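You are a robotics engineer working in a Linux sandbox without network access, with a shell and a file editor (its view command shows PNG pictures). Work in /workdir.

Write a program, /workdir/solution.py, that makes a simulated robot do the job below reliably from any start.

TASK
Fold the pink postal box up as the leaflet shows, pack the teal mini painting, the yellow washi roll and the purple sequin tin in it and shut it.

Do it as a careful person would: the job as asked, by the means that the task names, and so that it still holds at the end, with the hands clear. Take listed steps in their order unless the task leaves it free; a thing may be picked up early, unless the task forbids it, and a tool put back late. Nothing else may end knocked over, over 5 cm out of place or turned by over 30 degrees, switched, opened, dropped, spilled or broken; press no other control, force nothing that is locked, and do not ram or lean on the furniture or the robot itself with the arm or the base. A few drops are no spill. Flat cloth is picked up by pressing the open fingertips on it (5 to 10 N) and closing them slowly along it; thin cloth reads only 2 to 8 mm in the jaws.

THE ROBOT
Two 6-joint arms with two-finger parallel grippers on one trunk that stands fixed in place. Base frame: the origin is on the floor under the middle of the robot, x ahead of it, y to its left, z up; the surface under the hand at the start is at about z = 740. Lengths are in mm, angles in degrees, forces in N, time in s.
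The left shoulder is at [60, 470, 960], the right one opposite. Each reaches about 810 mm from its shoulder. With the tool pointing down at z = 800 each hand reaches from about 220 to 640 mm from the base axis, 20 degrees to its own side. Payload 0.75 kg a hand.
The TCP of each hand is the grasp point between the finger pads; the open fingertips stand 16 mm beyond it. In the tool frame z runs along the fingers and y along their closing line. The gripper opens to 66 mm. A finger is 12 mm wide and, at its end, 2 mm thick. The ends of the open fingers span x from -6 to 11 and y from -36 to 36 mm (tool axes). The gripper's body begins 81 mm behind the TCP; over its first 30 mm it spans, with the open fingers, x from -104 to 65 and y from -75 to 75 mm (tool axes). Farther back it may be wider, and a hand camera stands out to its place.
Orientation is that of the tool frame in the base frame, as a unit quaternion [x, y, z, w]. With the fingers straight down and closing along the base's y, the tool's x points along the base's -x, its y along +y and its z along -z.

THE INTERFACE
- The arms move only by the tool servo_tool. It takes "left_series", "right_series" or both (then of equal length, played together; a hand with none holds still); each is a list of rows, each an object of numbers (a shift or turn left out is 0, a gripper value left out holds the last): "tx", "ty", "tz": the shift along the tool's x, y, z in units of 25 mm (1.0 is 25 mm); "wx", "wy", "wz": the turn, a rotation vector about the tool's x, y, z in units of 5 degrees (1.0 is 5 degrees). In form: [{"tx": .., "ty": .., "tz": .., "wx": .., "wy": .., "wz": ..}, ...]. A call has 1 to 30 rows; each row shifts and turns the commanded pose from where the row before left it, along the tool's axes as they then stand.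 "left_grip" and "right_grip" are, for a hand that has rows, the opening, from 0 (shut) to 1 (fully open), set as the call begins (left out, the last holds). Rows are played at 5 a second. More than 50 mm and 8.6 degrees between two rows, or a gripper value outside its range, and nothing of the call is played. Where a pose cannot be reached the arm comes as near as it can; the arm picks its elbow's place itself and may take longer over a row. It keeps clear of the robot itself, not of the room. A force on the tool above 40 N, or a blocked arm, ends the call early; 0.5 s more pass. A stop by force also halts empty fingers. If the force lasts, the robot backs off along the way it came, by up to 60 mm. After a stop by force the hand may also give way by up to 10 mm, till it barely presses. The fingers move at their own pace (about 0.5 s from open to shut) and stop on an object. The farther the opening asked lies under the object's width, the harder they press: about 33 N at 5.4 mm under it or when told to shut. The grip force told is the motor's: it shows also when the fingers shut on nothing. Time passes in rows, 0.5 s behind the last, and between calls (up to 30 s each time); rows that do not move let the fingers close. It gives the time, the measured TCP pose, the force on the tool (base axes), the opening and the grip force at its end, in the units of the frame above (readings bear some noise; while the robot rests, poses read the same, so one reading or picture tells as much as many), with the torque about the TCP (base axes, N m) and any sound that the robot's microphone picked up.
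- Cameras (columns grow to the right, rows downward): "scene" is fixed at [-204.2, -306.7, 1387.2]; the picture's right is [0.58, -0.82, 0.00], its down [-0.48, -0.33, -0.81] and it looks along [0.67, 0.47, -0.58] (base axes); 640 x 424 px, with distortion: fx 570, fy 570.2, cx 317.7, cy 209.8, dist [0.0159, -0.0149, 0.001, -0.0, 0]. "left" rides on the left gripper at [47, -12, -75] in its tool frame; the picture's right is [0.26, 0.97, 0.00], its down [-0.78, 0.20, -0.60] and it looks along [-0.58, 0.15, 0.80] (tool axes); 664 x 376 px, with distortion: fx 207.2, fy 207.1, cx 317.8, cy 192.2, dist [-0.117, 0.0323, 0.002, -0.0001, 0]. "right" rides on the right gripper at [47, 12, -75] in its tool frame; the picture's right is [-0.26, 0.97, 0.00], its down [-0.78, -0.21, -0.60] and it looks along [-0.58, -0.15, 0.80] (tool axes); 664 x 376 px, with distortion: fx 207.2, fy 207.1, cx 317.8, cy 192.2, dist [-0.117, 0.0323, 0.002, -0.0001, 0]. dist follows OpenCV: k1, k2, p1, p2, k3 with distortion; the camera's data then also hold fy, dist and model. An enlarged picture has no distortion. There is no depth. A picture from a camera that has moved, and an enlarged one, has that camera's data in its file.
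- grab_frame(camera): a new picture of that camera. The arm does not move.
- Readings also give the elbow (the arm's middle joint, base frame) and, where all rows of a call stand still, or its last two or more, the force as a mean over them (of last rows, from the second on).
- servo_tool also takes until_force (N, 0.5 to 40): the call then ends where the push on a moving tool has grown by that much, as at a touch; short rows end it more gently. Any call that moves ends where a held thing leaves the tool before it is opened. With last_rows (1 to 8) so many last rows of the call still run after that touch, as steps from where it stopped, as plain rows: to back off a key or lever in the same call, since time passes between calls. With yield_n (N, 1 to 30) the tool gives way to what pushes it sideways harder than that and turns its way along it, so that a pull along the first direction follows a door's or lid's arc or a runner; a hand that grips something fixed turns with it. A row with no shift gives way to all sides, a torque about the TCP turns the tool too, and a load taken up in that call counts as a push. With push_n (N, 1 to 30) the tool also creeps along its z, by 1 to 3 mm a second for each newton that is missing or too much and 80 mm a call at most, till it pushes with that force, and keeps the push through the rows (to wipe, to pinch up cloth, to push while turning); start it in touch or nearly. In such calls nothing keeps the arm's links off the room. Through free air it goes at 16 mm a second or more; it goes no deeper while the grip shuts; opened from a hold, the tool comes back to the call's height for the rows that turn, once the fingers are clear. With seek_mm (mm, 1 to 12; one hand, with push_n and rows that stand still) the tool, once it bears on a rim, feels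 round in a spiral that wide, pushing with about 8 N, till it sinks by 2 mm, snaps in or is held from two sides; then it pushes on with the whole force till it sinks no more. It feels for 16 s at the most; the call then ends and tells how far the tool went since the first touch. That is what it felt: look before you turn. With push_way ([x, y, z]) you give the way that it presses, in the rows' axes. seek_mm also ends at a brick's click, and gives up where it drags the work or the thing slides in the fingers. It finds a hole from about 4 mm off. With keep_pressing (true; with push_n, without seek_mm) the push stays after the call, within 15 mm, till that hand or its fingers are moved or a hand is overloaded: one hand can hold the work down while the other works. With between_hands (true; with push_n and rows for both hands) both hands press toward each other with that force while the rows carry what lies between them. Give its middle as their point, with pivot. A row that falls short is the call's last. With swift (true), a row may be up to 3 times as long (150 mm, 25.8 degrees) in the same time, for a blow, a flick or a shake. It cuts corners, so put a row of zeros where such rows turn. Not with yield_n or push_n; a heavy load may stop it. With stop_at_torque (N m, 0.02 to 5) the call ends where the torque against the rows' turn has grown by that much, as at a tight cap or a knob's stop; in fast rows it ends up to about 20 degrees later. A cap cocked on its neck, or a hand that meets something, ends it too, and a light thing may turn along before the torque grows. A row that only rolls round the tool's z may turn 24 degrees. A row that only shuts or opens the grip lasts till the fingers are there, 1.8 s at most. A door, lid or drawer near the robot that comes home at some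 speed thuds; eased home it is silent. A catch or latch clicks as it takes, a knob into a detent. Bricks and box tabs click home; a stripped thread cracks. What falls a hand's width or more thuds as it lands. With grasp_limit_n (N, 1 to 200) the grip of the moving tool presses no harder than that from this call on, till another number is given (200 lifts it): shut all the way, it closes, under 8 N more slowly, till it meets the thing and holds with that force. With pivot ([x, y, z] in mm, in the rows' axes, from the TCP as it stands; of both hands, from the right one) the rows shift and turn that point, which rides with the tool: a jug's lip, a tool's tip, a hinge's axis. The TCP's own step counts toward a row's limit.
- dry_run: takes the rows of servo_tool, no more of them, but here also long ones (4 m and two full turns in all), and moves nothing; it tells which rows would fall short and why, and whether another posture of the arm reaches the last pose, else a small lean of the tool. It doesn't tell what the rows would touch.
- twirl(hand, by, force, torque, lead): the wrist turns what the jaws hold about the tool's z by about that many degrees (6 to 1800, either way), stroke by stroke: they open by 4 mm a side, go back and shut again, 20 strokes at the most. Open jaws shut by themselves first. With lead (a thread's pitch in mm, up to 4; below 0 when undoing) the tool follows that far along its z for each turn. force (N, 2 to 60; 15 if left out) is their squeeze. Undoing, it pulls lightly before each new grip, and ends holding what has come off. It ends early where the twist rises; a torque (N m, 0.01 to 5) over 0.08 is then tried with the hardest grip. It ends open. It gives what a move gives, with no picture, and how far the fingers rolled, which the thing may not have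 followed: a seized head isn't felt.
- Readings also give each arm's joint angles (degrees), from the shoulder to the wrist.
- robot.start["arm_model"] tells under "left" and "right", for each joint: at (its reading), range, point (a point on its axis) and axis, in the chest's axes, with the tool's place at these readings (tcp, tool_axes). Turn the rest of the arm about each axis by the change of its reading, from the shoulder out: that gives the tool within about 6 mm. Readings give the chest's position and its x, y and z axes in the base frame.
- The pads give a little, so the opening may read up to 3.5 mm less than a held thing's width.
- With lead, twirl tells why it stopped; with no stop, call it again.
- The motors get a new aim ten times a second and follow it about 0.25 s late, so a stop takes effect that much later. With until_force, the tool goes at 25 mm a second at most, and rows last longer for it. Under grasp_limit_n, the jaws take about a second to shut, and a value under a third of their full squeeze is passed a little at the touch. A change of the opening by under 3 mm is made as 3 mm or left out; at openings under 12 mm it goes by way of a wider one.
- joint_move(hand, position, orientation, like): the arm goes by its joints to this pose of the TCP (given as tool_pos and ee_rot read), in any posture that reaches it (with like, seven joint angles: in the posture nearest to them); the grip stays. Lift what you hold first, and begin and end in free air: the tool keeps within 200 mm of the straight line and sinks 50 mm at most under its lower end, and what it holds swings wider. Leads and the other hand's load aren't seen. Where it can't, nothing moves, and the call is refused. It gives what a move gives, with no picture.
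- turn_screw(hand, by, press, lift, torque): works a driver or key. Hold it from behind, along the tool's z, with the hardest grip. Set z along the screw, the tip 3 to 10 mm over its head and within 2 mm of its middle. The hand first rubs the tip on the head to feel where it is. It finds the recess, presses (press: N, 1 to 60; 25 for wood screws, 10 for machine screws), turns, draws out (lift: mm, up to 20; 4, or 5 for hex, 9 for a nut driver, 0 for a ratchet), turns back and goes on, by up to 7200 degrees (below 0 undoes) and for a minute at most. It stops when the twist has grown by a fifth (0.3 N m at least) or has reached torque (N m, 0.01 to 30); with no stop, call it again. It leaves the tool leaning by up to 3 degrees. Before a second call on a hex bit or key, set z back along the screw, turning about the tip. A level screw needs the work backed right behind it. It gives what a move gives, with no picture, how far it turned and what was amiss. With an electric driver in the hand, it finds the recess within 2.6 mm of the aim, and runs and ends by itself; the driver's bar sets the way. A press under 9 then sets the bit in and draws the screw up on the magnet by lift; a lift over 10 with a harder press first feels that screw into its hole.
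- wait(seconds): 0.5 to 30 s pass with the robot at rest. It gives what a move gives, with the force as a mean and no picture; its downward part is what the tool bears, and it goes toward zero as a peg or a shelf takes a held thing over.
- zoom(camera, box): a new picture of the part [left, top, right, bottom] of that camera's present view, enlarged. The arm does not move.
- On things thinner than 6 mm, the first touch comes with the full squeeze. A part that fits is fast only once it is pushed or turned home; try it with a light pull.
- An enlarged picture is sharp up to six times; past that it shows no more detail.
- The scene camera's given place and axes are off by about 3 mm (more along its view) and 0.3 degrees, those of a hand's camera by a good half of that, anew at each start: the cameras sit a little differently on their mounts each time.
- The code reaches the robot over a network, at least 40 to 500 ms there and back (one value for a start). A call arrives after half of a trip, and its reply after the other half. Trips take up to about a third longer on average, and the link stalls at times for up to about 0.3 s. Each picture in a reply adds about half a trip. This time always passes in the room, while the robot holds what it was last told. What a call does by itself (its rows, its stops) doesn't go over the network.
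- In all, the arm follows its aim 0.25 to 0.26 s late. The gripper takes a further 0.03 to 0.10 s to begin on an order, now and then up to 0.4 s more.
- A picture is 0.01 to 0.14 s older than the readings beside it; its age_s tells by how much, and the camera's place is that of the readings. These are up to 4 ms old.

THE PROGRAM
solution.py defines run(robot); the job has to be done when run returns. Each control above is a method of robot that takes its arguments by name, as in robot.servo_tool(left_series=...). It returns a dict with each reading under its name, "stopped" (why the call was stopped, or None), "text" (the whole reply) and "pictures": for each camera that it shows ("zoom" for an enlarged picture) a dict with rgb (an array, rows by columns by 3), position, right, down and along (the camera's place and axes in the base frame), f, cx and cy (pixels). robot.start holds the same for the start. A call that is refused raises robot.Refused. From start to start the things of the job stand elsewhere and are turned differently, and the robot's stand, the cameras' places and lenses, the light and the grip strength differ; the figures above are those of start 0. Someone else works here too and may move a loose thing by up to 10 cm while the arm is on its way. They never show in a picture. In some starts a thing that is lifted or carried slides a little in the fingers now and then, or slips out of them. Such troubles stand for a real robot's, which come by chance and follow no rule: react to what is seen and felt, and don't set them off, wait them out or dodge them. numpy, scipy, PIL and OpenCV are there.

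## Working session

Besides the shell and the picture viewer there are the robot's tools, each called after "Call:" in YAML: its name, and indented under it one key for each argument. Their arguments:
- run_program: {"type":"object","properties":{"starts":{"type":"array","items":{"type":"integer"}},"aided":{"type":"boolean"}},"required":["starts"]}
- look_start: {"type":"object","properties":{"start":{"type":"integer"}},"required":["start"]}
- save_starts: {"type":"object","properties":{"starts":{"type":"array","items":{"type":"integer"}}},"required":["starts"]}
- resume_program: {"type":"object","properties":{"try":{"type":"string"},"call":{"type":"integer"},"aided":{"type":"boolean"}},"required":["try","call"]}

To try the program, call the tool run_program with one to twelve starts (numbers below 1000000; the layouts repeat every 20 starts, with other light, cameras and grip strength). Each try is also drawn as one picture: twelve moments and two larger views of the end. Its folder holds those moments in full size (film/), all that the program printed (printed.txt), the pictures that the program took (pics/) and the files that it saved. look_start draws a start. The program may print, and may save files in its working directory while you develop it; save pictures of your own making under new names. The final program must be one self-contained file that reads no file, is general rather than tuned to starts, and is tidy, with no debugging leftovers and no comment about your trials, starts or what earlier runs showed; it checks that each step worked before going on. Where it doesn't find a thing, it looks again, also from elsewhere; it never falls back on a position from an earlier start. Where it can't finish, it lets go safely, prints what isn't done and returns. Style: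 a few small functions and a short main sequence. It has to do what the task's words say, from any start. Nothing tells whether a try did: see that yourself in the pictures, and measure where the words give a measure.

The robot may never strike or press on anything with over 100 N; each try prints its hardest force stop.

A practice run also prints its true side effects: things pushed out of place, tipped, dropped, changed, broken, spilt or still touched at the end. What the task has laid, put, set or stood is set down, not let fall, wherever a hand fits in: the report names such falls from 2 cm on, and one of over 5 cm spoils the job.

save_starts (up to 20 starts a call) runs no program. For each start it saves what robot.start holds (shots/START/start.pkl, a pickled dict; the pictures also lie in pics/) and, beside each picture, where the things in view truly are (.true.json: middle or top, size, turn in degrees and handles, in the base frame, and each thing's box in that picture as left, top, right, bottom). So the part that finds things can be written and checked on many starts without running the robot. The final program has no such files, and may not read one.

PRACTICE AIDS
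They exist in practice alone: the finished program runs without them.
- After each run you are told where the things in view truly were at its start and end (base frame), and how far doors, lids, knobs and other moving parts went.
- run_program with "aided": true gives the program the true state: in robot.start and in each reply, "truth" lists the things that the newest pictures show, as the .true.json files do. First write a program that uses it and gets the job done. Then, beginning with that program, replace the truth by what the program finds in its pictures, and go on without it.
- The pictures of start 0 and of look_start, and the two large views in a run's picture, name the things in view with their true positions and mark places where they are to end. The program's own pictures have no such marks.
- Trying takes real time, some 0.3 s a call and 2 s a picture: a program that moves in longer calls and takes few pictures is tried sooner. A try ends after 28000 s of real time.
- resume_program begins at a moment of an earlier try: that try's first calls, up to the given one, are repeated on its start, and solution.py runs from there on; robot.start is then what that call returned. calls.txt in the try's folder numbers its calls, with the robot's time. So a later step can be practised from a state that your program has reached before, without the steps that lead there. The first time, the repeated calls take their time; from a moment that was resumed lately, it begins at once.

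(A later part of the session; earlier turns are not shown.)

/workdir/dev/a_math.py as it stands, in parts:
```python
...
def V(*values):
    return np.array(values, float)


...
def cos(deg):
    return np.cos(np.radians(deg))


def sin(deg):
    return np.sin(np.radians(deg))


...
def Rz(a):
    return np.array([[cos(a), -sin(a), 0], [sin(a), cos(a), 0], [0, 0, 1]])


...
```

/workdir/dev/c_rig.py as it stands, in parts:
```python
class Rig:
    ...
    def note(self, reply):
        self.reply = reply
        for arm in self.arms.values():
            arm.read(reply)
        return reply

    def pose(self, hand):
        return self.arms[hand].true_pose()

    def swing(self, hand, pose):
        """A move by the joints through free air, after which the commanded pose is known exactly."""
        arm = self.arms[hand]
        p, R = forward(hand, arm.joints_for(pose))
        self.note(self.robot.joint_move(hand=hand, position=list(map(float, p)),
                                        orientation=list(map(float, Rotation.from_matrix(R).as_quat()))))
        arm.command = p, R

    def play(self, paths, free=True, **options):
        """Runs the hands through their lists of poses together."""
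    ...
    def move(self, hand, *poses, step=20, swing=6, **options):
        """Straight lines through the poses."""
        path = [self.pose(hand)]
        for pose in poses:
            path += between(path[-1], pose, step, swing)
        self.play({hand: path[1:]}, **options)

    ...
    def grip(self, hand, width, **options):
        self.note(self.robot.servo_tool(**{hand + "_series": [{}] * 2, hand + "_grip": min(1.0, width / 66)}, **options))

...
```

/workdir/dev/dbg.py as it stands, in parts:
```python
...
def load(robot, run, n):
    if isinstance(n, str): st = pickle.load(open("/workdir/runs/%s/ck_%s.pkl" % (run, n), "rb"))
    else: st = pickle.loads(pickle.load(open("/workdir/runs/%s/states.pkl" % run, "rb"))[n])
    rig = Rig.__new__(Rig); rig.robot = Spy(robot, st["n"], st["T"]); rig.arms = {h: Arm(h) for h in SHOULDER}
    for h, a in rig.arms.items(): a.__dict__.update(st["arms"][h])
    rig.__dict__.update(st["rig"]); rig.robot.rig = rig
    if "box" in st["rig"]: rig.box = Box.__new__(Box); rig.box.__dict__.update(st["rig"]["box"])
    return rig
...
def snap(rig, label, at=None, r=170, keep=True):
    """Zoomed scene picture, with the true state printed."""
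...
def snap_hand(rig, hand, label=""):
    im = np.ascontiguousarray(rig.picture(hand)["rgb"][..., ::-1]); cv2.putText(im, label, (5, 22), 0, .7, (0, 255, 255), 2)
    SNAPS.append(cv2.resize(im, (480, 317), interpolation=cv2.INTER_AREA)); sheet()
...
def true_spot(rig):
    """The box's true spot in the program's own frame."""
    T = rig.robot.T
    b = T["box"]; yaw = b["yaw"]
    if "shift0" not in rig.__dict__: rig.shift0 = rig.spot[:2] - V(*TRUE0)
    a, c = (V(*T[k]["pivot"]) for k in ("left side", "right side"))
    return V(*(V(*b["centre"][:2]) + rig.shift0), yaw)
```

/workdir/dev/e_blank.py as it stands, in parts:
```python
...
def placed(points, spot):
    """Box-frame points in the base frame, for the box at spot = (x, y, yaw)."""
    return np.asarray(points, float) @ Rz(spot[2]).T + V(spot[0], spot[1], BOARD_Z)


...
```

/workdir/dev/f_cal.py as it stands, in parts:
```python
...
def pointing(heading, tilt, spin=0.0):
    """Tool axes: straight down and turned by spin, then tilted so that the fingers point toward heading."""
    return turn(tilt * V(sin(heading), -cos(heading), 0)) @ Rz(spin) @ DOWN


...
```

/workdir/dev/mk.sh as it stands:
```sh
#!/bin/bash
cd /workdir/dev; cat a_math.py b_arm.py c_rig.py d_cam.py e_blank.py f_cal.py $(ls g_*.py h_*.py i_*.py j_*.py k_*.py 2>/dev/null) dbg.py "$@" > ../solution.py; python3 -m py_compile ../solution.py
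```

```bash
cd /workdir; cat dev/e8.py; cat dev/e7.py; ls runs; ls start0/pics pics | head -50; python3 -c "
import json
t=json.load(open('shots/12/pics/000_scene.true.json')) if False else None
"; ls shots/12 shots/12/pics; cat shots/12/pics/*scene*.true.json | head -c 6000
```

```text
FROM=("009_start12","cal"); TRUE0=(413,68)
def trial(rig):
    true_spot(rig)
    P=lambda *a: placed(a,rig.spot)
    rig.grip("left",66); rig.grip("right",66)
    Rr=pointing(90,35,90)
    def hold():
        rig.move("right",(P(20,-100,40),Rr)); rig.move("right",(P(20,-100,9),Rr),step=6)
        rig.move("right",(P(18,-103,-10),Rr),step=3,free=False)
    hold()
    for tilt,intr in((20,11),(20,11),(20,15)):
        R=pointing(0,tilt,-90); s=np.sign(R[0,1]); off=33*s*R[:,1]
        def pad(): return (rig.pose("left")[0]-33*s*rig.pose("left")[1][:,1]-P(0,0,0))@Rz(rig.spot[2])
        rig.move("left",(P(-146,0,40)+off,R)); rig.move("left",(P(-146,0,4)+off,R),step=6); rig.settle("left",(P(-146,0,4)+off,R))
        rig.move("left",(P(-145,0,1)+off,R),free=False)
        rig.move("left",(P(-141+intr,0,1)+off,R),step=3,free=False)
        r=70-intr
        rig.play({"left":[(P(-71.5-r*cos(t),0,1+r*sin(t))+off,R) for t in np.linspace(0,30,9)[1:]]},free=False)
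        snap(rig,"t%d i%d"%(tilt,intr),keep=False)
        if rig.robot.T["left side"]["now"]>10: break
    rig.play({"left":[(P(-71.5-r*cos(t),0,1+r*sin(t))+off,R) for t in np.linspace(30,90,12)[1:]]},free=False)
    rig.move("left",(P(-100,0,100)+off,R),step=8); snap(rig,"free"); mark(rig,"up")
    rig.move("right",(P(20,-100,40),Rr),step=6); rig.grip("left",0)
    R=pointing(0,25,-90)
    rig.move("left",(P(-140,0,80),R),(P(-130,0,42),R))
    for x,z in((-114,44),(-106,48),(-96,53),(-86,55)):
        rig.move("left",(P(x,0,z),R),step=3); print(rig.pose("left")[0]-P(0,0,0)); snap(rig,"unheld",keep=False)
    rig.move("left",(P(-110,0,45),R)); snap(rig,"back"); rig.spot=true_spot(rig)
    hold()
    for top in(110,130,150,165):
        path=[(P(-71.5-50*cos(t)-4*sin(t),0,1.5+50*sin(t)-3*cos(t)),R) for t in np.linspace(50,top,14)]
        rig.move("left",path[0]); rig.play({"left":path}); snap(rig,"over %d"%top,keep=False)
        rig.play({"left":path[::-1]}); snap(rig,"rest"); 
    snap_hand(rig,"left")
def run(robot):
    rig,_=load(robot,"009_start12","cal"); spot=rig.spot
    P=lambda *a: placed(a,spot)
    rig.grip("left",66); rig.grip("right",66)
    Rr=pointing(90,35,90)
    rig.move("right",(P(20,-100,40),Rr)); rig.move("right",(P(20,-100,9),Rr),step=6)
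    rig.move("right",(P(18,-103,-10),Rr),step=3,free=False); print(rig.pose("right")[0]-P(0,0,0),rig.arms["right"].force)
    for tilt,intr in((20,6),(20,10),(8,10),(35,10),(20,15)):
        R=pointing(0,tilt,-90); s=np.sign(R[0,1]); off=33*s*R[:,1]
        def pad(): return (rig.pose("left")[0]-33*s*rig.pose("left")[1][:,1]-P(0,0,0))@Rz(spot[2])
        rig.move("left",(P(-146,0,40)+off,R)); rig.move("left",(P(-146,0,4)+off,R),step=6); rig.settle("left",(P(-146,0,4)+off,R))
        rig.move("left",(P(-145,0,1)+off,R),free=False); print(pad(),rig.arms["left"].force)
        rig.move("left",(P(-141+intr,0,1)+off,R),step=3,free=False); print(pad(),rig.arms["left"].force)
        r=70-intr
        rig.play({"left":[(P(-71.5-r*cos(t),0,1+r*sin(t))+off,R) for t in np.linspace(0,30,9)[1:]]},free=False)
        print(pad(),rig.arms["left"].force); snap(rig,"t%d i%d"%(tilt,intr),keep=False); snap_hand(rig,"left")
        if rig.robot.T["left side"]["now"]>10: break
    a0=30
    for a in(45,60,90):
        rig.play({"left":[(P(-71.5-r*cos(t),0,1+r*sin(t))+off,R) for t in np.linspace(a0,a,6)[1:]]},free=False); a0=a
        print(pad(),rig.arms["left"].force); snap(rig,"a%d"%a,keep=a in(60,))
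        if a in(60,): snap_hand(rig,"left")
    rig.move("left",(P(-100,0,100)+off,R),(P(-100,120,120)+off,R),step=8); snap(rig,"free"); snap_hand(rig,"left")
    for i in range(3): rig.robot.wait(seconds=10); snap(rig,"wait",keep=False)
002_start4
003_start4
004_start8
005_start12
005_start4
006_start12
007_start12
008_start12
009_start12
010_start12
011_start12
012_start12
013_start12
014_start12
pics:

start0/pics:
000_left.json
000_left.png
000_right.json
000_right.png
000_scene.json
000_scene.png
shots/12:
pics
start.pkl

shots/12/pics:
000_left.json
000_left.png
000_left.true.json
000_right.json
000_right.png
000_right.true.json
000_scene.json
000_scene.png
000_scene.true.json
{"time_s": 0.0, "things": [{"name": "pink postal box", "centre": [413.0, 68.0, 749.0], "size": [143.0, 133.0, 3.0], "yaw": -1.0, "tilt": 0, "foot_top_z": [748.0, 751.0], "box": [247, 162, 313, 215]}, {"name": "teal mini painting", "centre": [472.0, -270.0, 756.0], "size": [50.0, 70.0, 16.0], "yaw": -38.0, "tilt": 0, "foot_top_z": [748.0, 763.0], "box": [406, 167, 440, 203]}, {"name": "pink postal box inside", "top": [413.0, 69.0, 751.0], "size": [116.0, 96.0], "yaw": -1.0}, {"name": "yellow washi roll", "centre": [556.0, -235.0, 756.0], "size": [42.0, 42.0, 16.0], "yaw": -40.0, "tilt": 0, "foot_top_z": [748.0, 763.0], "box": [406, 140, 425, 158]}, {"name": "purple sequin tin", "centre": [323.0, -183.0, 756.0], "size": [39.0, 39.0, 16.0], "yaw": -18.0, "tilt": 0, "foot_top_z": [748.0, 763.0], "box": [369, 229, 386, 246]}, {"name": "pink postal box left front ear", "centre": [305.0, -24.0, 749.0], "handles": [[318.0, -46.0, 749.0]], "moves": "turns", "axis": [-1.0, 0.01, 0.0], "pivot": [305.0, 6.0, 749.0], "now": -0.0, "shut_open": [90.0, 0.0], "box": [294, 216, 325, 246]}, {"name": "pink postal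 box left side", "centre": [306.0, 69.0, 749.0], "moves": "turns", "axis": [0.01, 1.0, 0.0], "pivot": [341.0, 68.0, 749.0], "now": -0.0, "shut_open": [90.0, 0.0], "box": [241, 203, 301, 244]}, {"name": "pink postal box front wall", "centre": [412.0, -34.0, 749.0], "moves": "turns", "axis": [-1.0, 0.01, 0.0], "pivot": [412.0, 1.0, 749.0], "now": -0.0, "shut_open": [90.0, 0.0], "box": [302, 159, 344, 222]}, {"name": "parcel project board", "centre": [398.0, 75.0, 744.0], "size": [840.0, 340.0, 8.0], "yaw": -91.0, "tilt": 0, "foot_top_z": [740.0, 748.0], "box": [95, 88, 460, 295]}, {"name": "pink postal box wall top", "centre": [411.0, -72.0, 749.0], "moves": "turns", "axis": [-1.0, 0.01, 0.0], "pivot": [411.0, -69.0, 749.0], "now": 0.0, "shut_open": [90.0, 0.0], "box": [331, 166, 345, 221]}, {"name": "pink postal box left back ear", "centre": [307.0, 162.0, 749.0], "handles": [[321.0, 184.0, 749.0]], "moves": "turns", "axis": [1.0, -0.01, 0.0], "pivot": [306.0, 132.0, 749.0], "now": 0.0, "shut_open": [90.0, 0.0], "box": [218, 203, 248, 231]}, {"name": "pink postal box inner wall", "centre": [411.0, -110.0, 749.0], "handles": [[411.0, -137.0, 749.0]], "moves": "turns", "axis": [-1.0, 0.01, 0.0], "pivot": [411.0, -76.0, 749.0], "now": 0.0, "shut_open": [90.0, 0.0], "box": [333, 166, 373, 226]}, {"name": "pink postal box back wall", "centre": [414.0, 170.0, 749.0], "moves": "turns", "axis": [1.0, -0.01, 0.0], "pivot": [414.0, 134.0, 749.0], "now": -0.0, "shut_open": [90.0, 0.0], "box": [233, 142, 251, 203]}, {"name": "pink postal box right front ear", "centre": [518.0, -26.0, 749.0], "handles": [[514.0, -49.0, 749.0]], "moves": "turns", "axis": [-1.0, 0.01, 0.0], "pivot": [519.0, 3.0, 749.0], "now": -0.0, "shut_open": [90.0, 0.0], "box": [314, 133, 342, 163]}, {"name": "pink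 postal box right side", "centre": [520.0, 67.0, 749.0], "moves": "turns", "axis": [-0.01, -1.0, 0.0], "pivot": [484.0, 67.0, 749.0], "now": -0.0, "shut_open": [90.0, 0.0], "box": [268, 123, 320, 158]}, {"name": "pink postal box right back ear", "centre": [520.0, 159.0, 749.0], "handles": [[516.0, 182.0, 749.0]], "moves": "turns", "axis": [1.0, -0.01, 0.0], "pivot": [521.0, 130.0, 749.0], "now": 0.0, "shut_open": [90.0, 0.0], "box": [240, 119, 269, 141]}]}
```

View /workdir/start0/pics/000_scene.png

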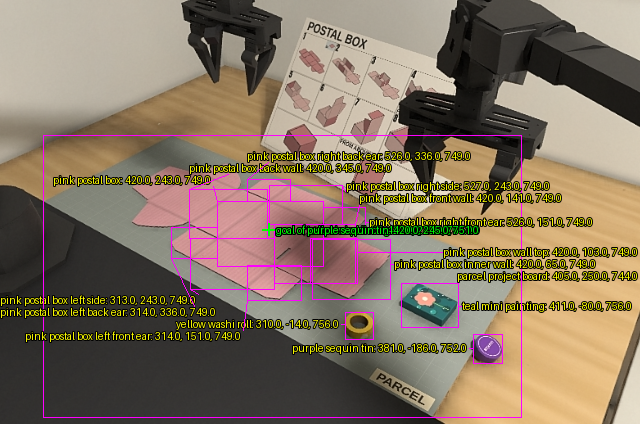

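```bash
cd /workdir; for d in runs/*; do echo $d $(ls $d/pics 2>/dev/null | wc -l) $(ls $d | tr '\n' ' '); done; ls runs/002_start4/pics runs/003_start4/pics | head -60; cat runs/014_start12/printed.txt
```

```text
runs/002_start4 2 calls.txt film.png pics printed.txt solution.py
runs/003_start4 0 calls.txt film.png printed.txt solution.py
runs/004_start8 0 calls.txt film.png out.pkl printed.txt solution.py
runs/005_start12 0 calls.txt film.png out.pkl printed.txt solution.py
runs/005_start4 0 calls.txt film.png out.pkl printed.txt solution.py
runs/006_start12 0 calls.txt film.png out.pkl printed.txt solution.py
runs/007_start12 0 printed.txt solution.py
runs/008_start12 0 printed.txt solution.py
runs/009_start12 52 calls.txt ck_cal.pkl film film.png out.pkl pics printed.txt solution.py
runs/010_start12 32 calls.txt film film.png pics printed.txt sheet.png solution.py
runs/011_start12 18 calls.txt film film.png pics printed.txt solution.py
runs/012_start12 60 calls.txt film film.png out.pkl pics printed.txt sheet.png solution.py
runs/013_start12 28 calls.txt film film.png pics printed.txt sheet.png solution.py
runs/014_start12 38 calls.txt film film.png pics printed.txt sheet.png solution.py states.pkl
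runs/002_start4/pics:
009_zoom.png
010_zoom.png
[59] t20 i11 | box [416.0, 69.0, 749.0] yaw -1.0 tilt 0 | 
[69] t20 i11 | box [416.0, 69.0, 749.0] yaw -1.0 tilt 0 | 
[79] t20 i15 | box [419.0, 69.0, 750.0] yaw -2.0 tilt 0 | Ln=17
[82] free | box [419.0, 69.0, 749.0] yaw -2.0 tilt 0 | Ln=1
MARK up call 82
[-114.9   -0.5   43.6]
[87] unheld | box [418.0, 68.0, 750.0] yaw -2.0 tilt 0 | Ln=1
[-107.     0.8   46.5]
[89] unheld | box [418.0, 68.0, 750.0] yaw -2.0 tilt 0 | Ln=1
[-97.9   0.4  52.4]
[91] unheld | box [418.0, 68.0, 750.0] yaw -2.0 tilt 0 | Ln=1
[-88.4   0.4  55.1]
[93] unheld | box [418.0, 68.0, 750.0] yaw -2.0 tilt 0 | Ln=1
[95] back | box [418.0, 68.0, 750.0] yaw -2.0 tilt 0 | Ln=1
[101] over 110 | box [418.0, 68.0, 749.0] yaw -2.0 tilt 0 | Ln=1
[103] rest | box [419.0, 69.0, 749.0] yaw -2.0 tilt 0 | Ln=1
[106] over 130 | box [419.0, 69.0, 749.0] yaw -2.0 tilt 0 | Ln=1
[108] rest | box [419.0, 69.0, 749.0] yaw -2.0 tilt 0 | Ln=1
[111] over 150 | box [419.0, 69.0, 749.0] yaw -2.0 tilt 0 | Ln=1
[113] rest | box [419.0, 69.0, 749.0] yaw -2.0 tilt 0 | Ln=1
[116] over 165 | box [419.0, 69.0, 749.0] yaw -2.0 tilt 0 | Ln=1
[118] rest | box [419.0, 69.0, 749.0] yaw -2.0 tilt 0 | Ln=1
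END call 119 real 138 sls: cannot access 'runs/003_start4/pics': No such file or directory
```

View /workdir/runs/002_start4/pics/009_zoom.png

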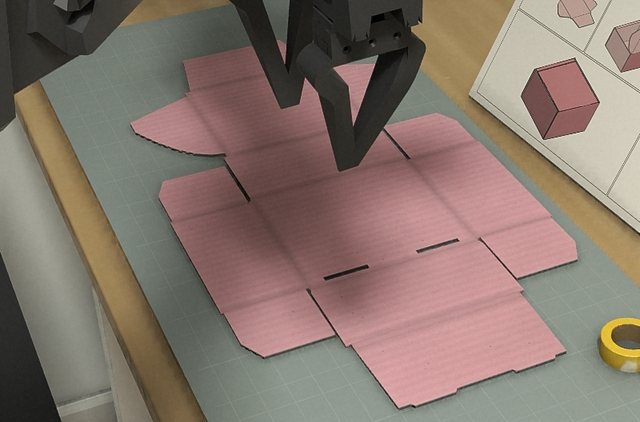

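View /workdir/runs/013_start12/sheet.png

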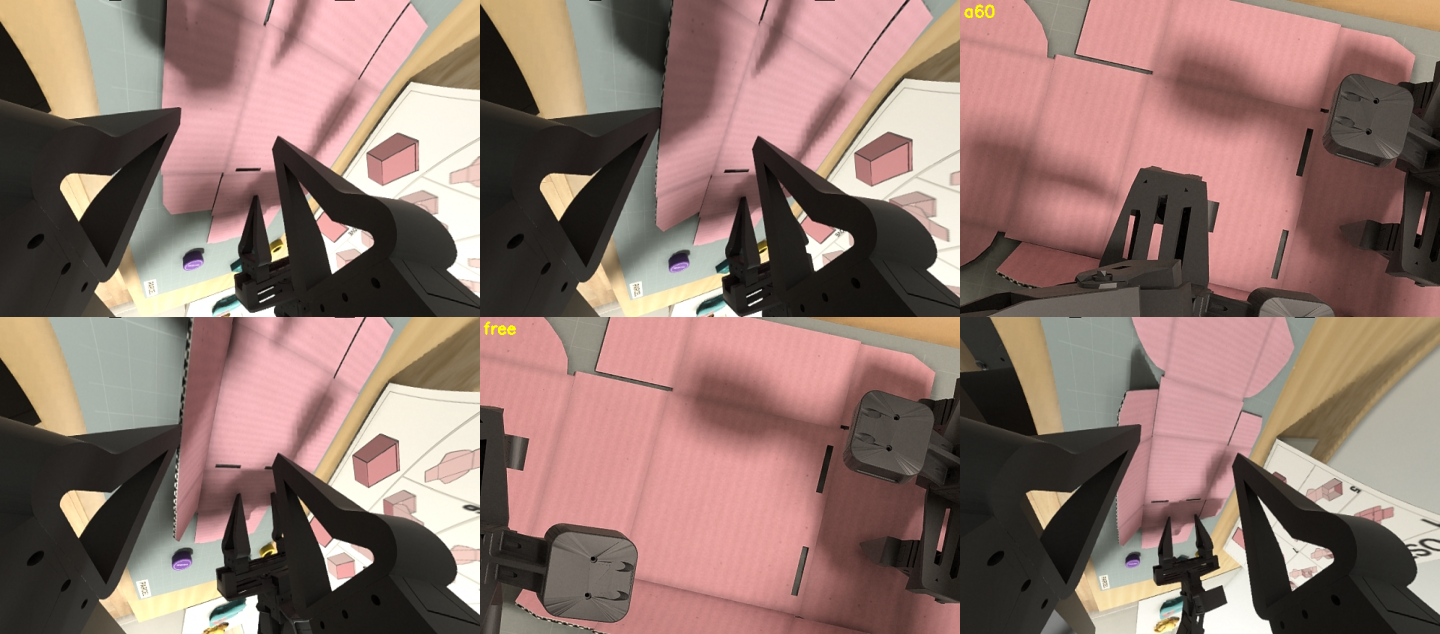

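```bash
cd /workdir; for r in 010 011 012 013; do echo == $r; cat runs/${r}_start12/printed.txt | head -40; done; cat dev/e5.py dev/e6.py
```

```text
== 010
[  -0.4 -109.1    8. ] [-8.7 -7.5  9. ]
[   2.2 -105.9    7.7] [-12.4 -13.   19.3]
[-148.    19.6    1.8] [-1.4  1.6  3.9]
[-147.8   19.2    0.2] [ 1.7 -2.3  4.5]
[-147.8   19.1    0.2] [0.3 0.5 8.9]
[-146.1   19.2    0. ] [-6.7  8.8  3.9]
[-144.3   19.4   -0.1] [-4.5  4.4  3.4]
[-142.3   18.6   -0.2] [-7.1  8.7  3.7]
[-140.5   19.    -0.2] [-6.5  9.1  2.8]
[62] touch | box [414.0, 69.0, 749.0] yaw 0.0 tilt 0 | 
[-140.4   19.7    2.1] [ 0.  -1.6 -7.4]
[65] a5 | box [414.0, 69.0, 749.0] yaw -1.0 tilt 0 | Ln=2
[-139.2   20.7    8.5] [ 0.  -2.3 -6.1]
[67] a10 | box [414.0, 69.0, 749.0] yaw -1.0 tilt 0 | Ln=1
[-136.6   18.7   18.8] [ 0.  -0.4 -8.2]
[69] a20 | box [414.0, 69.0, 749.0] yaw -1.0 tilt 0 | Ln=1
[-125.    19.5   39.1] [-1.   1.1 -7.8]
[72] a40 | box [414.0, 69.0, 749.0] yaw -1.0 tilt 0 | Ln=1
[-107.    18.6   53.8] [-7.4  9.  -0.5]
[74] a60 | box [414.0, 69.0, 749.0] yaw -1.0 tilt 0 | Ln=1
[-72.8  17.8  64.8] [-8.6 10.5  0.7]
[77] a90 | box [414.0, 69.0, 749.0] yaw -1.0 tilt 0 | Ln=1
[79] free | box [414.0, 69.0, 749.0] yaw 0.0 tilt 0 | Ln=1
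[82] wait | box [414.0, 69.0, 749.0] yaw 0.0 tilt 0 | Ln=1
[84] wait | box [414.0, 69.0, 749.0] yaw 0.0 tilt 0 | Ln=1
[86] wait | box [414.0, 69.0, 749.0] yaw 0.0 tilt 0 | Ln=1
== 011
Traceback (most recent call last):
  File "solution.py", line 589, in run
    rig.swing("left",(tip+(40*Z if tl>100 else 0),R)); p,R=rig.pose("left"); u=sc.project(p-90*R[:,2])
    ~~~~~~~~~^^^^^^^^^^^^^^^^^^^^^^^^^^^^^^^^^^^^^^^^
  File "solution.py", line 247, in swing
    self.note(self.robot.joint_move(hand=hand, position=list(map(float, p)),
              ~~~~~~~~~~~~~~~~~~~~~^^^^^^^^^^^^^^^^^^^^^^^^^^^^^^^^^^^^^^^^^
  File "solution.py", line 539, in call
    r = getattr(s.r, name)(**kw); s.see(r)
Refused: it found no way there; nothing moved
== 012
[ 19.6 -99.2   9.8] [-11.  -10.    6.1]
[ 21.3 -97.2   7.9] [-13.4 -12.   14.3]
[-145.8   -0.8    2.4] [ 2.3 -1.2  4.5]
[-146.2   -0.2    0.5] [ 1.4 -3.9  9.2]
[-143.    -0.3    0.3] [-5.8  9.5  3.7]
[81] x | box [413.0, 68.0, 749.0] yaw -1.0 tilt 0 | 
[-141.    -0.2    0.3] [-8.3 11.7  4. ]
[83] x | box [413.0, 68.0, 749.0] yaw -1.0 tilt 0 | 
[-141.1   -0.6    2.1] [ 0.2 -5.9 -6.4]
[85] x | box [413.0, 68.0, 749.0] yaw -1.0 tilt 0 | Ln=1
[-139.1   -0.8    5.5] [ 4.6 -8.5 -7.2]
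[87] x | box [414.0, 68.0, 749.0] yaw -1.0 tilt 0 | Ln=1
[-135.7    0.1    8.5] [-0.5  0.7 -6.9]
[89] x | box [414.0, 68.0, 749.0] yaw -1.0 tilt 0 | Ln=1
[-132.1    0.8   14.3] [-1.   1.2 -7. ]
[92] a14 | box [414.0, 68.0, 749.0] yaw -1.0 tilt 0 | Ln=1
[-129.7   -1.2   20.6] [ 0.1 -0.5 -8.2]
[94] a20 | box [414.0, 68.0, 749.0] yaw -1.0 tilt 0 | Ln=1
[-119.1   -1.1   39.7] [-0.4  0.1 -7.4]
[97] a40 | box [414.0, 68.0, 749.0] yaw -1.0 tilt 0 | Ln=1
[-102.1   -1.1   53.1] [-1.9  0.8 -7.2]
[99] a60 | box [414.0, 68.0, 749.0] yaw -1.0 tilt 0 | Ln=1
[-71.3  -1.5  61.4] [-7.7 11.8  1.4]
[102] a90 | box [414.0, 68.0, 749.0] yaw -1.0 tilt 0 | Ln=1
[104] free | box [414.0, 68.0, 749.0] yaw -1.0 tilt 0 | Ln=1
[107] wait | box [414.0, 69.0, 749.0] yaw -1.0 tilt 0 | Ln=1
[109] wait | box [414.0, 69.0, 749.0] yaw -1.0 tilt 0 | Ln=1
[111] wait | box [414.0, 69.0, 749.0] yaw -1.0 tilt 0 | Ln=1
== 013
[ 21.7 -98.2   7.9] [-0.6 -3.2 21.3]
[-143.9   -0.8    2.7] [-4.3  6.5  2.7]
[-140.7    0.5    0.2] [-11.   14.4   5.9]
[-129.7    1.3   28.6] [-0.5  1.4 -7.5]
[59] t20 i6 | box [414.0, 68.0, 749.0] yaw -1.0 tilt 0 | Ln=1
[-144.6    0.7    1.1] [-2.3  5.5  4. ]
[-140.    -0.7    0.3] [-14.8  15.1   7.7]
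[-135.2   -0.6   23.9] [-8.   0.9 -7.7]
[70] t20 i10 | box [415.0, 69.0, 750.0] yaw -1.0 tilt 1 | Ln=20 eff=1 F=1 B=-1
[-125.6   -1.9   40.9] [-9.8  7.2 -3.9]
[73] a45 | box [416.0, 69.0, 749.0] yaw -1.0 tilt 0 | Ln=36 eff=1
[-107.9   -2.6   57.8] [-10.7   8.9   2.4]
[75] a60 | box [416.0, 68.0, 749.0] yaw -1.0 tilt 0 | Ln=56 eff=1
[-68.8  -2.2  71.1] [-8.6 12.8 12.1]
[78] a90 | box [416.0, 68.0, 749.0] yaw -1.0 tilt 0 | Ln=90 eff=1
[80] free | box [416.0, 68.0, 749.0] yaw -1.0 tilt 0 | Ln=44 eff=1
[83] wait | box [416.0, 69.0, 749.0] yaw -1.0 tilt 0 | Ln=44 eff=1
[85] wait | box [416.0, 69.0, 749.0] yaw -1.0 tilt 0 | Ln=44 eff=1
[87] wait | box [416.0, 69.0, 749.0] yaw -1.0 tilt 0 | Ln=44 eff=1
def run(robot):
    rig,_=load(robot,"009_start12","cal"); spot=rig.spot
    P=lambda *a: placed(a,spot)
    rig.grip("left",66); rig.grip("right",0)
    Rr=pointing(70,35,70)
    rig.move("right",(P(0,-110,40),Rr)); rig.move("right",(P(0,-110,5),Rr),step=6); print(rig.pose("right")[0]-P(0,0,0),rig.arms["right"].force)
    rig.move("right",(P(0,-110,-3),Rr),step=3,free=False); print(rig.pose("right")[0]-P(0,0,0),rig.arms["right"].force)
    R=pointing(0,10,-90); s=np.sign(R[0,1]); off=33*s*R[:,1]
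    def pad(): return (rig.pose("left")[0]-33*s*rig.pose("left")[1][:,1]-P(0,0,0))@Rz(spot[2])
    rig.move("left",(P(-148,20,40)+off,R)); rig.move("left",(P(-148,20,4)+off,R),step=6); rig.settle("left",(P(-148,20,4)+off,R))
    for z in(2,0,-1): rig.move("left",(P(-148,20,z)+off,R),free=False); print(pad(),rig.arms["left"].force)
    for x in(-145,-143,-141,-139): rig.move("left",(P(x,20,0)+off,R),free=False); print(pad(),rig.arms["left"].force)
    snap(rig,"touch"); snap_hand(rig,"left")
    a0=0
    for a in(5,10,20,40,60,90):
        rig.play({"left":[(P(-71.5-67*cos(t),20,67*sin(t))+off,R) for t in np.linspace(a0,a,6)[1:]]},free=False); a0=a
        print(pad(),rig.arms["left"].force); snap(rig,"a%d"%a,keep=a in(20,60,90))
        if a in(20,60): snap_hand(rig,"left")
    rig.move("left",(P(-100,20,100)+off,R),(P(-100,120,120)+off,R),step=8); snap(rig,"free"); snap_hand(rig,"left")
    for i in range(3): rig.robot.wait(seconds=10); snap(rig,"wait",keep=False)
def run(robot):
    rig,_=load(robot,"009_start12","cal"); spot=rig.spot
    P=lambda *a: placed(a,spot)
    rig.grip("left",66); rig.grip("right",66)
    sc=View(rig.picture("scene")).nudged(rig.fix); out=[]
    tip=P(-20,-20,190)
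    for hd,tl,roll in [(-55,85,r) for r in(0,30,60,90,120,150)]+[(-55,60,90),(-55,40,0),(-100,85,0),(-100,85,90)]:
        R=pointing(hd,tl,hd)@Rz(roll)
        try: rig.swing("left",(tip if hd>-90 else V(260,-30,960),R))
        except robot.Refused: continue
        p,R=rig.pose("left"); u=sc.project(p-90*R[:,2])
        out.append((p,R,View(rig.zoom("scene",[u[0]-150,max(0,u[1]-100),u[0]+150,u[1]+100])).nudged(rig.fix).__dict__))
    pickle.dump(out,open("out.pkl","wb"))
    rig.swing("left",REST["left"])
    Rr=pointing(90,35,90)
    rig.move("right",(P(20,-100,40),Rr)); rig.move("right",(P(20,-100,9),Rr),step=6); print(rig.pose("right")[0]-P(0,0,0),rig.arms["right"].force)
    rig.move("right",(P(20,-100,-1),Rr),step=3,free=False); print(rig.pose("right")[0]-P(0,0,0),rig.arms["right"].force)
    R=pointing(0,20,-90); s=np.sign(R[0,1]); off=33*s*R[:,1]
    def pad(): return (rig.pose("left")[0]-33*s*rig.pose("left")[1][:,1]-P(0,0,0))@Rz(spot[2])
    rig.move("left",(P(-146,0,40)+off,R)); rig.move("left",(P(-146,0,4)+off,R),step=6); rig.settle("left",(P(-146,0,4)+off,R))
    for z in(2,0.5): rig.move("left",(P(-146,0,z)+off,R),free=False); print(pad(),rig.arms["left"].force)
    for x,z in((-143,.5),(-140,.5),(-138.5,3),(-137,6),(-135.5,9)): rig.move("left",(P(x,0,z)+off,R),free=False); print(pad(),rig.arms["left"].force); snap(rig,"x",keep=False)
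    snap_hand(rig,"left")
    a0=8
    for a in(14,20,40,60,90):
        rig.play({"left":[(P(-71.5-62*cos(t),0,62*sin(t))+off,R) for t in np.linspace(a0,a,6)[1:]]},free=False); a0=a
        print(pad(),rig.arms["left"].force); snap(rig,"a%d"%a,keep=a in(60,))
        if a in(20,60): snap_hand(rig,"left")
    rig.move("left",(P(-100,0,100)+off,R),(P(-100,120,120)+off,R),step=8); snap(rig,"free"); snap_hand(rig,"left")
    for i in range(3): rig.robot.wait(seconds=10); snap(rig,"wait",keep=False)
```

```bash
cd /workdir/dev; cat > e9.py <<'EOF'
FROM=("009_start12","cal"); TRUE0=(413,68)
def trial(rig):
    true_spot(rig); rig.note(rig.robot.start); rig.robot.n=80
    rig.spot=rig.spot+V(3,0,0)
    P=lambda *a: placed(a,rig.spot)
    p,R=rig.pose("left"); rig.swing("left",(p+20*Z,R))
    rig.grip("left",0)
    R=pointing(0,25,-90)
    rig.move("left",(P(-150,20,90),R),(P(-140,20,35),R))
    for top in(70,100,115,130,145,160,175):
        path=[(P(-71.5-55*cos(t)-4*sin(t),20,1.5+55*sin(t)-3*cos(t)),R) for t in np.linspace(40,top,14)]
        rig.move("left",path[0]); rig.play({"left":path}); print(rig.pose("left")[0]-P(0,0,0),rig.arms["left"].force); snap(rig,"over %d"%top,keep=top in(130,175))
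        rig.play({"left":path[::-1]}); snap(rig,"rest",keep=top in(130,175)); 
    snap_hand(rig,"left")
    rig.robot.wait(seconds=30); snap(rig,"wait",keep=False)
EOF
./mk.sh e9.py; sed -n 78,82p ../runs/013_start12/calls.txt | cut -c1-200
```

```text
78 143.9 s zoom
79 149.2 s servo_tool
80 149.6 s zoom
81 150.0 s grab_frame
82 161.1 s wait
```

Call:
resume_program:
  try: "013_start12"
  call: 80
  aided: true

```text
start 12: the program ran to its end; ended at 217 s after 36 calls; force stops 1, the hardest at 47 N; side effects: order box front is still touched; order box left side is still touched; picture: runs/015_start12/film.png
truly, at the start (base frame, mm): pink postal box middle [413.0, 68.0, 749.0], turned -1.0 degrees; teal mini painting middle [472.0, -270.0, 756.0], turned -38.0 degrees; pink postal box inside top [413.0, 69.0, 751.0], turned -1.0 degrees; yellow washi roll middle [556.0, -235.0, 756.0], turned -40.0 degrees; purple sequin tin middle [323.0, -183.0, 756.0], turned -18.0 degrees; pink postal box left front ear middle [305.0, -24.0, 749.0], turned to -0.0 degrees (shut 90.0, open 0.0); pink postal box left side middle [306.0, 69.0, 749.0], turned to -0.0 degrees (shut 90.0, open 0.0); pink postal box front wall middle [412.0, -34.0, 749.0], turned to -0.0 degrees (shut 90.0, open 0.0); parcel project board middle [398.0, 75.0, 744.0], turned -91.0 degrees; pink postal box wall top middle [411.0, -72.0, 749.0], turned to 0.0 degrees (shut 90.0, open 0.0); pink postal box left back ear middle [307.0, 162.0, 749.0], turned to 0.0 degrees (shut 90.0, open 0.0); pink postal box inner wall middle [411.0, -110.0, 749.0], turned to 0.0 degrees (shut 90.0, open 0.0); pink postal box back wall middle [414.0, 170.0, 749.0], turned to -0.0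 degrees (shut 90.0, open 0.0); pink postal box right front ear middle [518.0, -26.0, 749.0], turned to -0.0 degrees (shut 90.0, open 0.0); pink postal box right side middle [520.0, 67.0, 749.0], turned to -0.0 degrees (shut 90.0, open 0.0); pink postal box right back ear middle [520.0, 159.0, 749.0], turned to 0.0 degrees (shut 90.0, open 0.0)
truly, at the end (base frame, mm): pink postal box middle [422.0, 66.0, 749.0], turned -3.0 degrees; teal mini painting middle [473.0, -270.0, 756.0], turned -38.0 degrees; pink postal box inside top [422.0, 68.0, 751.0], turned -3.0 degrees; yellow washi roll middle [556.0, -235.0, 756.0], turned -40.0 degrees; purple sequin tin middle [324.0, -183.0, 756.0], turned -18.0 degrees; pink postal box front wall middle [417.0, -35.0, 749.0], turned to -0.0 degrees (shut 90.0, open 0.0); pink postal box left side middle [380.0, 69.0, 769.0], turned to 145.7 degrees (shut 90.0, open 0.0); pink postal box wall top middle [414.0, -74.0, 749.0], turned to 0.2 degrees (shut 90.0, open 0.0); parcel project board middle [398.0, 75.0, 744.0], turned -91.0 degrees; pink postal box left front ear middle [368.0, -21.0, 779.0], turned to -24.7 degrees (shut 90.0, open 0.0); pink postal box left back ear middle [379.0, 160.0, 778.0], turned to -20.5 degrees (shut 90.0, open 0.0); pink postal box inner wall middle [412.0, -112.0, 749.0], turned to -0.0 degrees (shut 90.0, open 0.0); pink postal box right front ear middle [523.0, -32.0, 750.0], turned to 0.8 degrees (shut 90.0, open 0.0); pink postal box back wall middle [428.0, 168.0, 749.0], turned to 0.1 degrees (shut 90.0, open 0.0); pink postal box right side middle [529.0, 60.0, 749.0], turned to 0.1 degrees (shut 90.0, open 0.0); pink postal box right back ear middle [534.0, 153.0, 750.0], turned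 to 0.2 degrees (shut 90.0, open 0.0)
truly, parts that move: pink postal box left front ear turns from 90 (shut) to 0 (open) degrees: -0 at the start, -25.7 to -0 on the way, -24.7 at the end; pink postal box left side turns from 90 (shut) to 0 (open) degrees: -0 at the start, -0 to 146.3 on the way, 145.7 at the end; pink postal box front wall turns from 90 (shut) to 0 (open) degrees: -0 at the start, -0 to 0.6 on the way, -0 at the end; pink postal box wall top turns from 90 (shut) to 0 (open) degrees: 0 at the start, 0 to 0.2 on the way, 0.2 at the end; pink postal box left back ear turns from 90 (shut) to 0 (open) degrees: 0 at the start, -20.5 to 0 on the way, -20.5 at the end; pink postal box inner wall turns from 90 (shut) to 0 (open) degrees: 0 at the start, 0 to 0 on the way, -0 at the end; pink postal box back wall turns from 90 (shut) to 0 (open) degrees: -0 at the start, -1 to 0.1 on the way, 0.1 at the end; pink postal box right front ear turns from 90 (shut) to 0 (open) degrees: -0 at the start, -0 to 0.8 on the way, 0.8 at the end
[-94.4  20.9  50.1] [-1.9 -0.4 -6.7]
[87] over 70 | box [416.0, 69.0, 749.0] yaw -1.0 tilt 0 | Ln=72 eff=1
[89] rest | box [416.0, 69.0, 749.0] yaw -1.0 tilt 0 | Ln=51 eff=1
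[-67.5  21.2  55.7] [-9.4 10.4  2.4]
[92] over 100 | box [416.0, 69.0, 750.0] yaw -1.0 tilt 0 | Ln=96 eff=1 F=0 B=-1
[94] rest | box [416.0, 69.0, 749.0] yaw -1.0 tilt 0 | Ln=51 eff=1
[-51.7  20.2  51.7] [-8.7  8.7  3.1]
[97] over 115 | box [416.0, 69.0, 749.0] yaw -1.0 tilt 0 | Ln=113 eff=1
[99] rest | box [416.0, 69.0, 749.0] yaw -1.0 tilt 0 | Ln=58 eff=1
[-39.3  20.9  46. ] [-7.7  8.3  5. ]
[102] over 130 | box [416.0, 69.0, 749.0] yaw -1.0 tilt 0 | Ln=127 eff=1
[104] rest | box [417.0, 69.0, 749.0] yaw -1.0 tilt 0 | Ln=67 efn=-0 eff=1
[-30.7  19.6  37.6] [-12.5  12.    8.8]
[107] over 145 | box [417.0, 69.0, 749.0] yaw -1.0 tilt 0 | Ln=140 efn=-16 eff=1 ebn=-4
[109] rest | box [417.0, 69.0, 749.0] yaw -1.0 tilt 0 | Ln=75 efn=-3 eff=1 ebn=-1
[-24.7  19.4  33.6] [-18.   13.1  20.3]
[112] over 160 | box [418.0, 68.0, 749.0] yaw -2.0 tilt 0 | Ln=146 efn=-24 eff=1 ebn=-14
[114] rest | box [418.0, 68.0, 749.0] yaw -2.0 tilt 0 | Ln=82 efn=-9 eff=1 ebn=-8
  File "solution.py", line 618, in trial
    rig.move("left",path[0]); rig.play({"left":path}); print(rig.pose("left")[0]-P(0,0,0),rig.arms["left"].force); snap(rig,"over %d"%top,keep=top in(130,175))
                              ~~~~~~~~^^^^^^^^^^^^^^^
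  File "solution.py", line 598, in play_saved
    STATES[self.robot.n] = state_of(self); return _play(self, *a, **k)
                                                  ~~~~~^^^^^^^^^^^^^^^
  File "solution.py", line 262, in play
    raise Failed(self.reply["stopped"])
<run_path>.Failed: stopped in row 14 (left hand): the force on the tool passed its limit at 47 N (the readings are from after the stop); the commanded pose is now the measured one

END call 116 real 178 s
```

View /workdir/runs/015_start12/sheet.png

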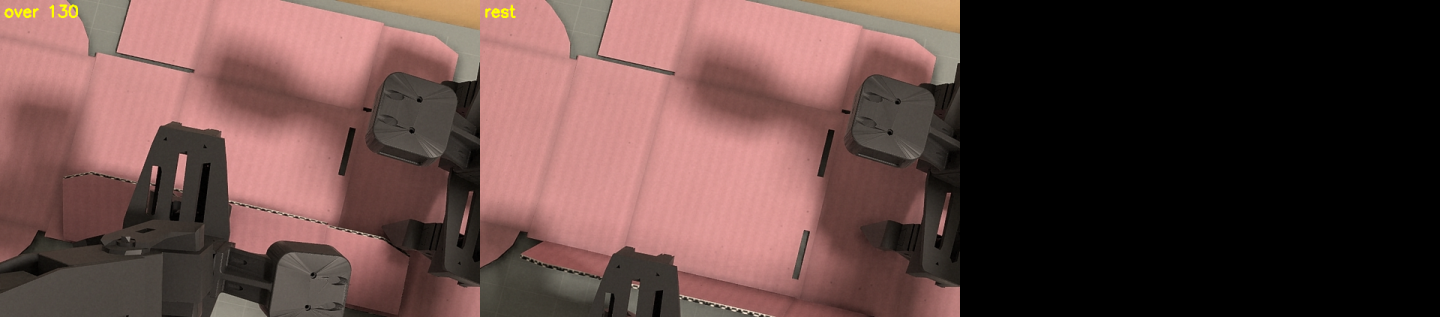

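```bash
cd /workdir; ls runs/015_start12 runs/015_start12/film; ls /tmp/*.png 2>/dev/null; ls -la runs/002_start4/pics
```

```text
runs/015_start12:
calls.txt
film
film.png
pics
printed.txt
sheet.png
solution.py
states.pkl

runs/015_start12/film:
00_88s.png
01_99s.png
02_116s.png
03_122s.png
04_129s.png
05_143s.png
06_152s.png
07_170s.png
08_180s.png
09_189s.png
10_213s.png
11_217s.png
/tmp/a.png
/tmp/flat.png
/tmp/flat_raw.png
/tmp/m0.png
/tmp/m10.png
/tmp/z.png
total 728
drwxr-xr-x 2 agent agent   4096 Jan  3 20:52 .
drwxr-xr-x 3 agent agent   4096 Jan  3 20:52 ..
-rw-r--r-- 1 agent agent 388821 Jan  1  1970 009_zoom.png
-rw-r--r-- 1 agent agent 346271 Jan  1  1970 010_zoom.png
```

View /workdir/runs/002_start4/pics/010_zoom.png

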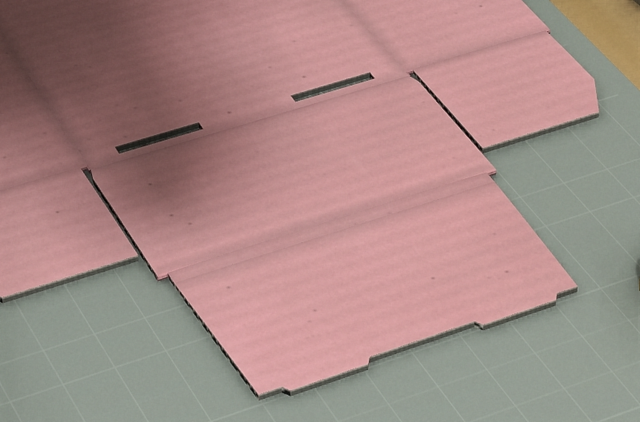

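```bash
cd /workdir/dev; cat > e10.py <<'EOF'
FROM=("009_start12","cal"); TRUE0=(413,68)
def trial(rig):
    true_spot(rig); T=rig.robot.T
    P=lambda *a: placed(a,rig.spot)
    rig.grip("left",66); rig.grip("right",66)
    Rr=pointing(90,45,90)
    rig.move("right",(P(30,-40,40),Rr)); rig.move("right",(P(30,-40,12),Rr),step=6)
    rig.move("right",(P(28,-44,-12),Rr),step=3,free=False)
    snap(rig,"hold",keep=False)
    for tilt,intr in((8,10),(20,10),(8,5)):
        R=pointing(0,tilt,-90); s=np.sign(R[0,1]); off=33*s*R[:,1]
        def say(l): print(l,(rig.pose("left")[0]-33*s*rig.pose("left")[1][:,1]-P(0,0,0))@Rz(rig.spot[2]),rig.arms["left"].force,"left side" in rig.robot.fresh,T["left side"]["now"],T["box"]["centre"],rig.reply["clock"])
        y=-30
        rig.move("left",(P(-146,y,40)+off,R)); rig.move("left",(P(-146,y,4)+off,R),step=6)
        rig.move("left",(P(-145,y,-1)+off,R),free=False); say("down")
        rig.move("left",(P(-141+intr,y,0)+off,R),step=3,free=False); say("in")
        for z in(2,4,6,9):
            rig.play({"left":[(P(-141+intr,y,z)+off,R)]},free=False); say("up%d"%z)
            rig.note(rig.robot.wait(seconds=2)); say("  wait")
        rig.move("left",(P(-150,y,30)+off,R)); rig.move("left",(P(-130,y,20)+off,R)); rig.move("left",(P(-130,y,0)+off,R),step=5,free=False); say("flat")
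        rig.move("left",(P(-130,y,30)+off,R),free=False); say("off")
EOF
./mk.sh e10.py
```

```text
(no output)
```

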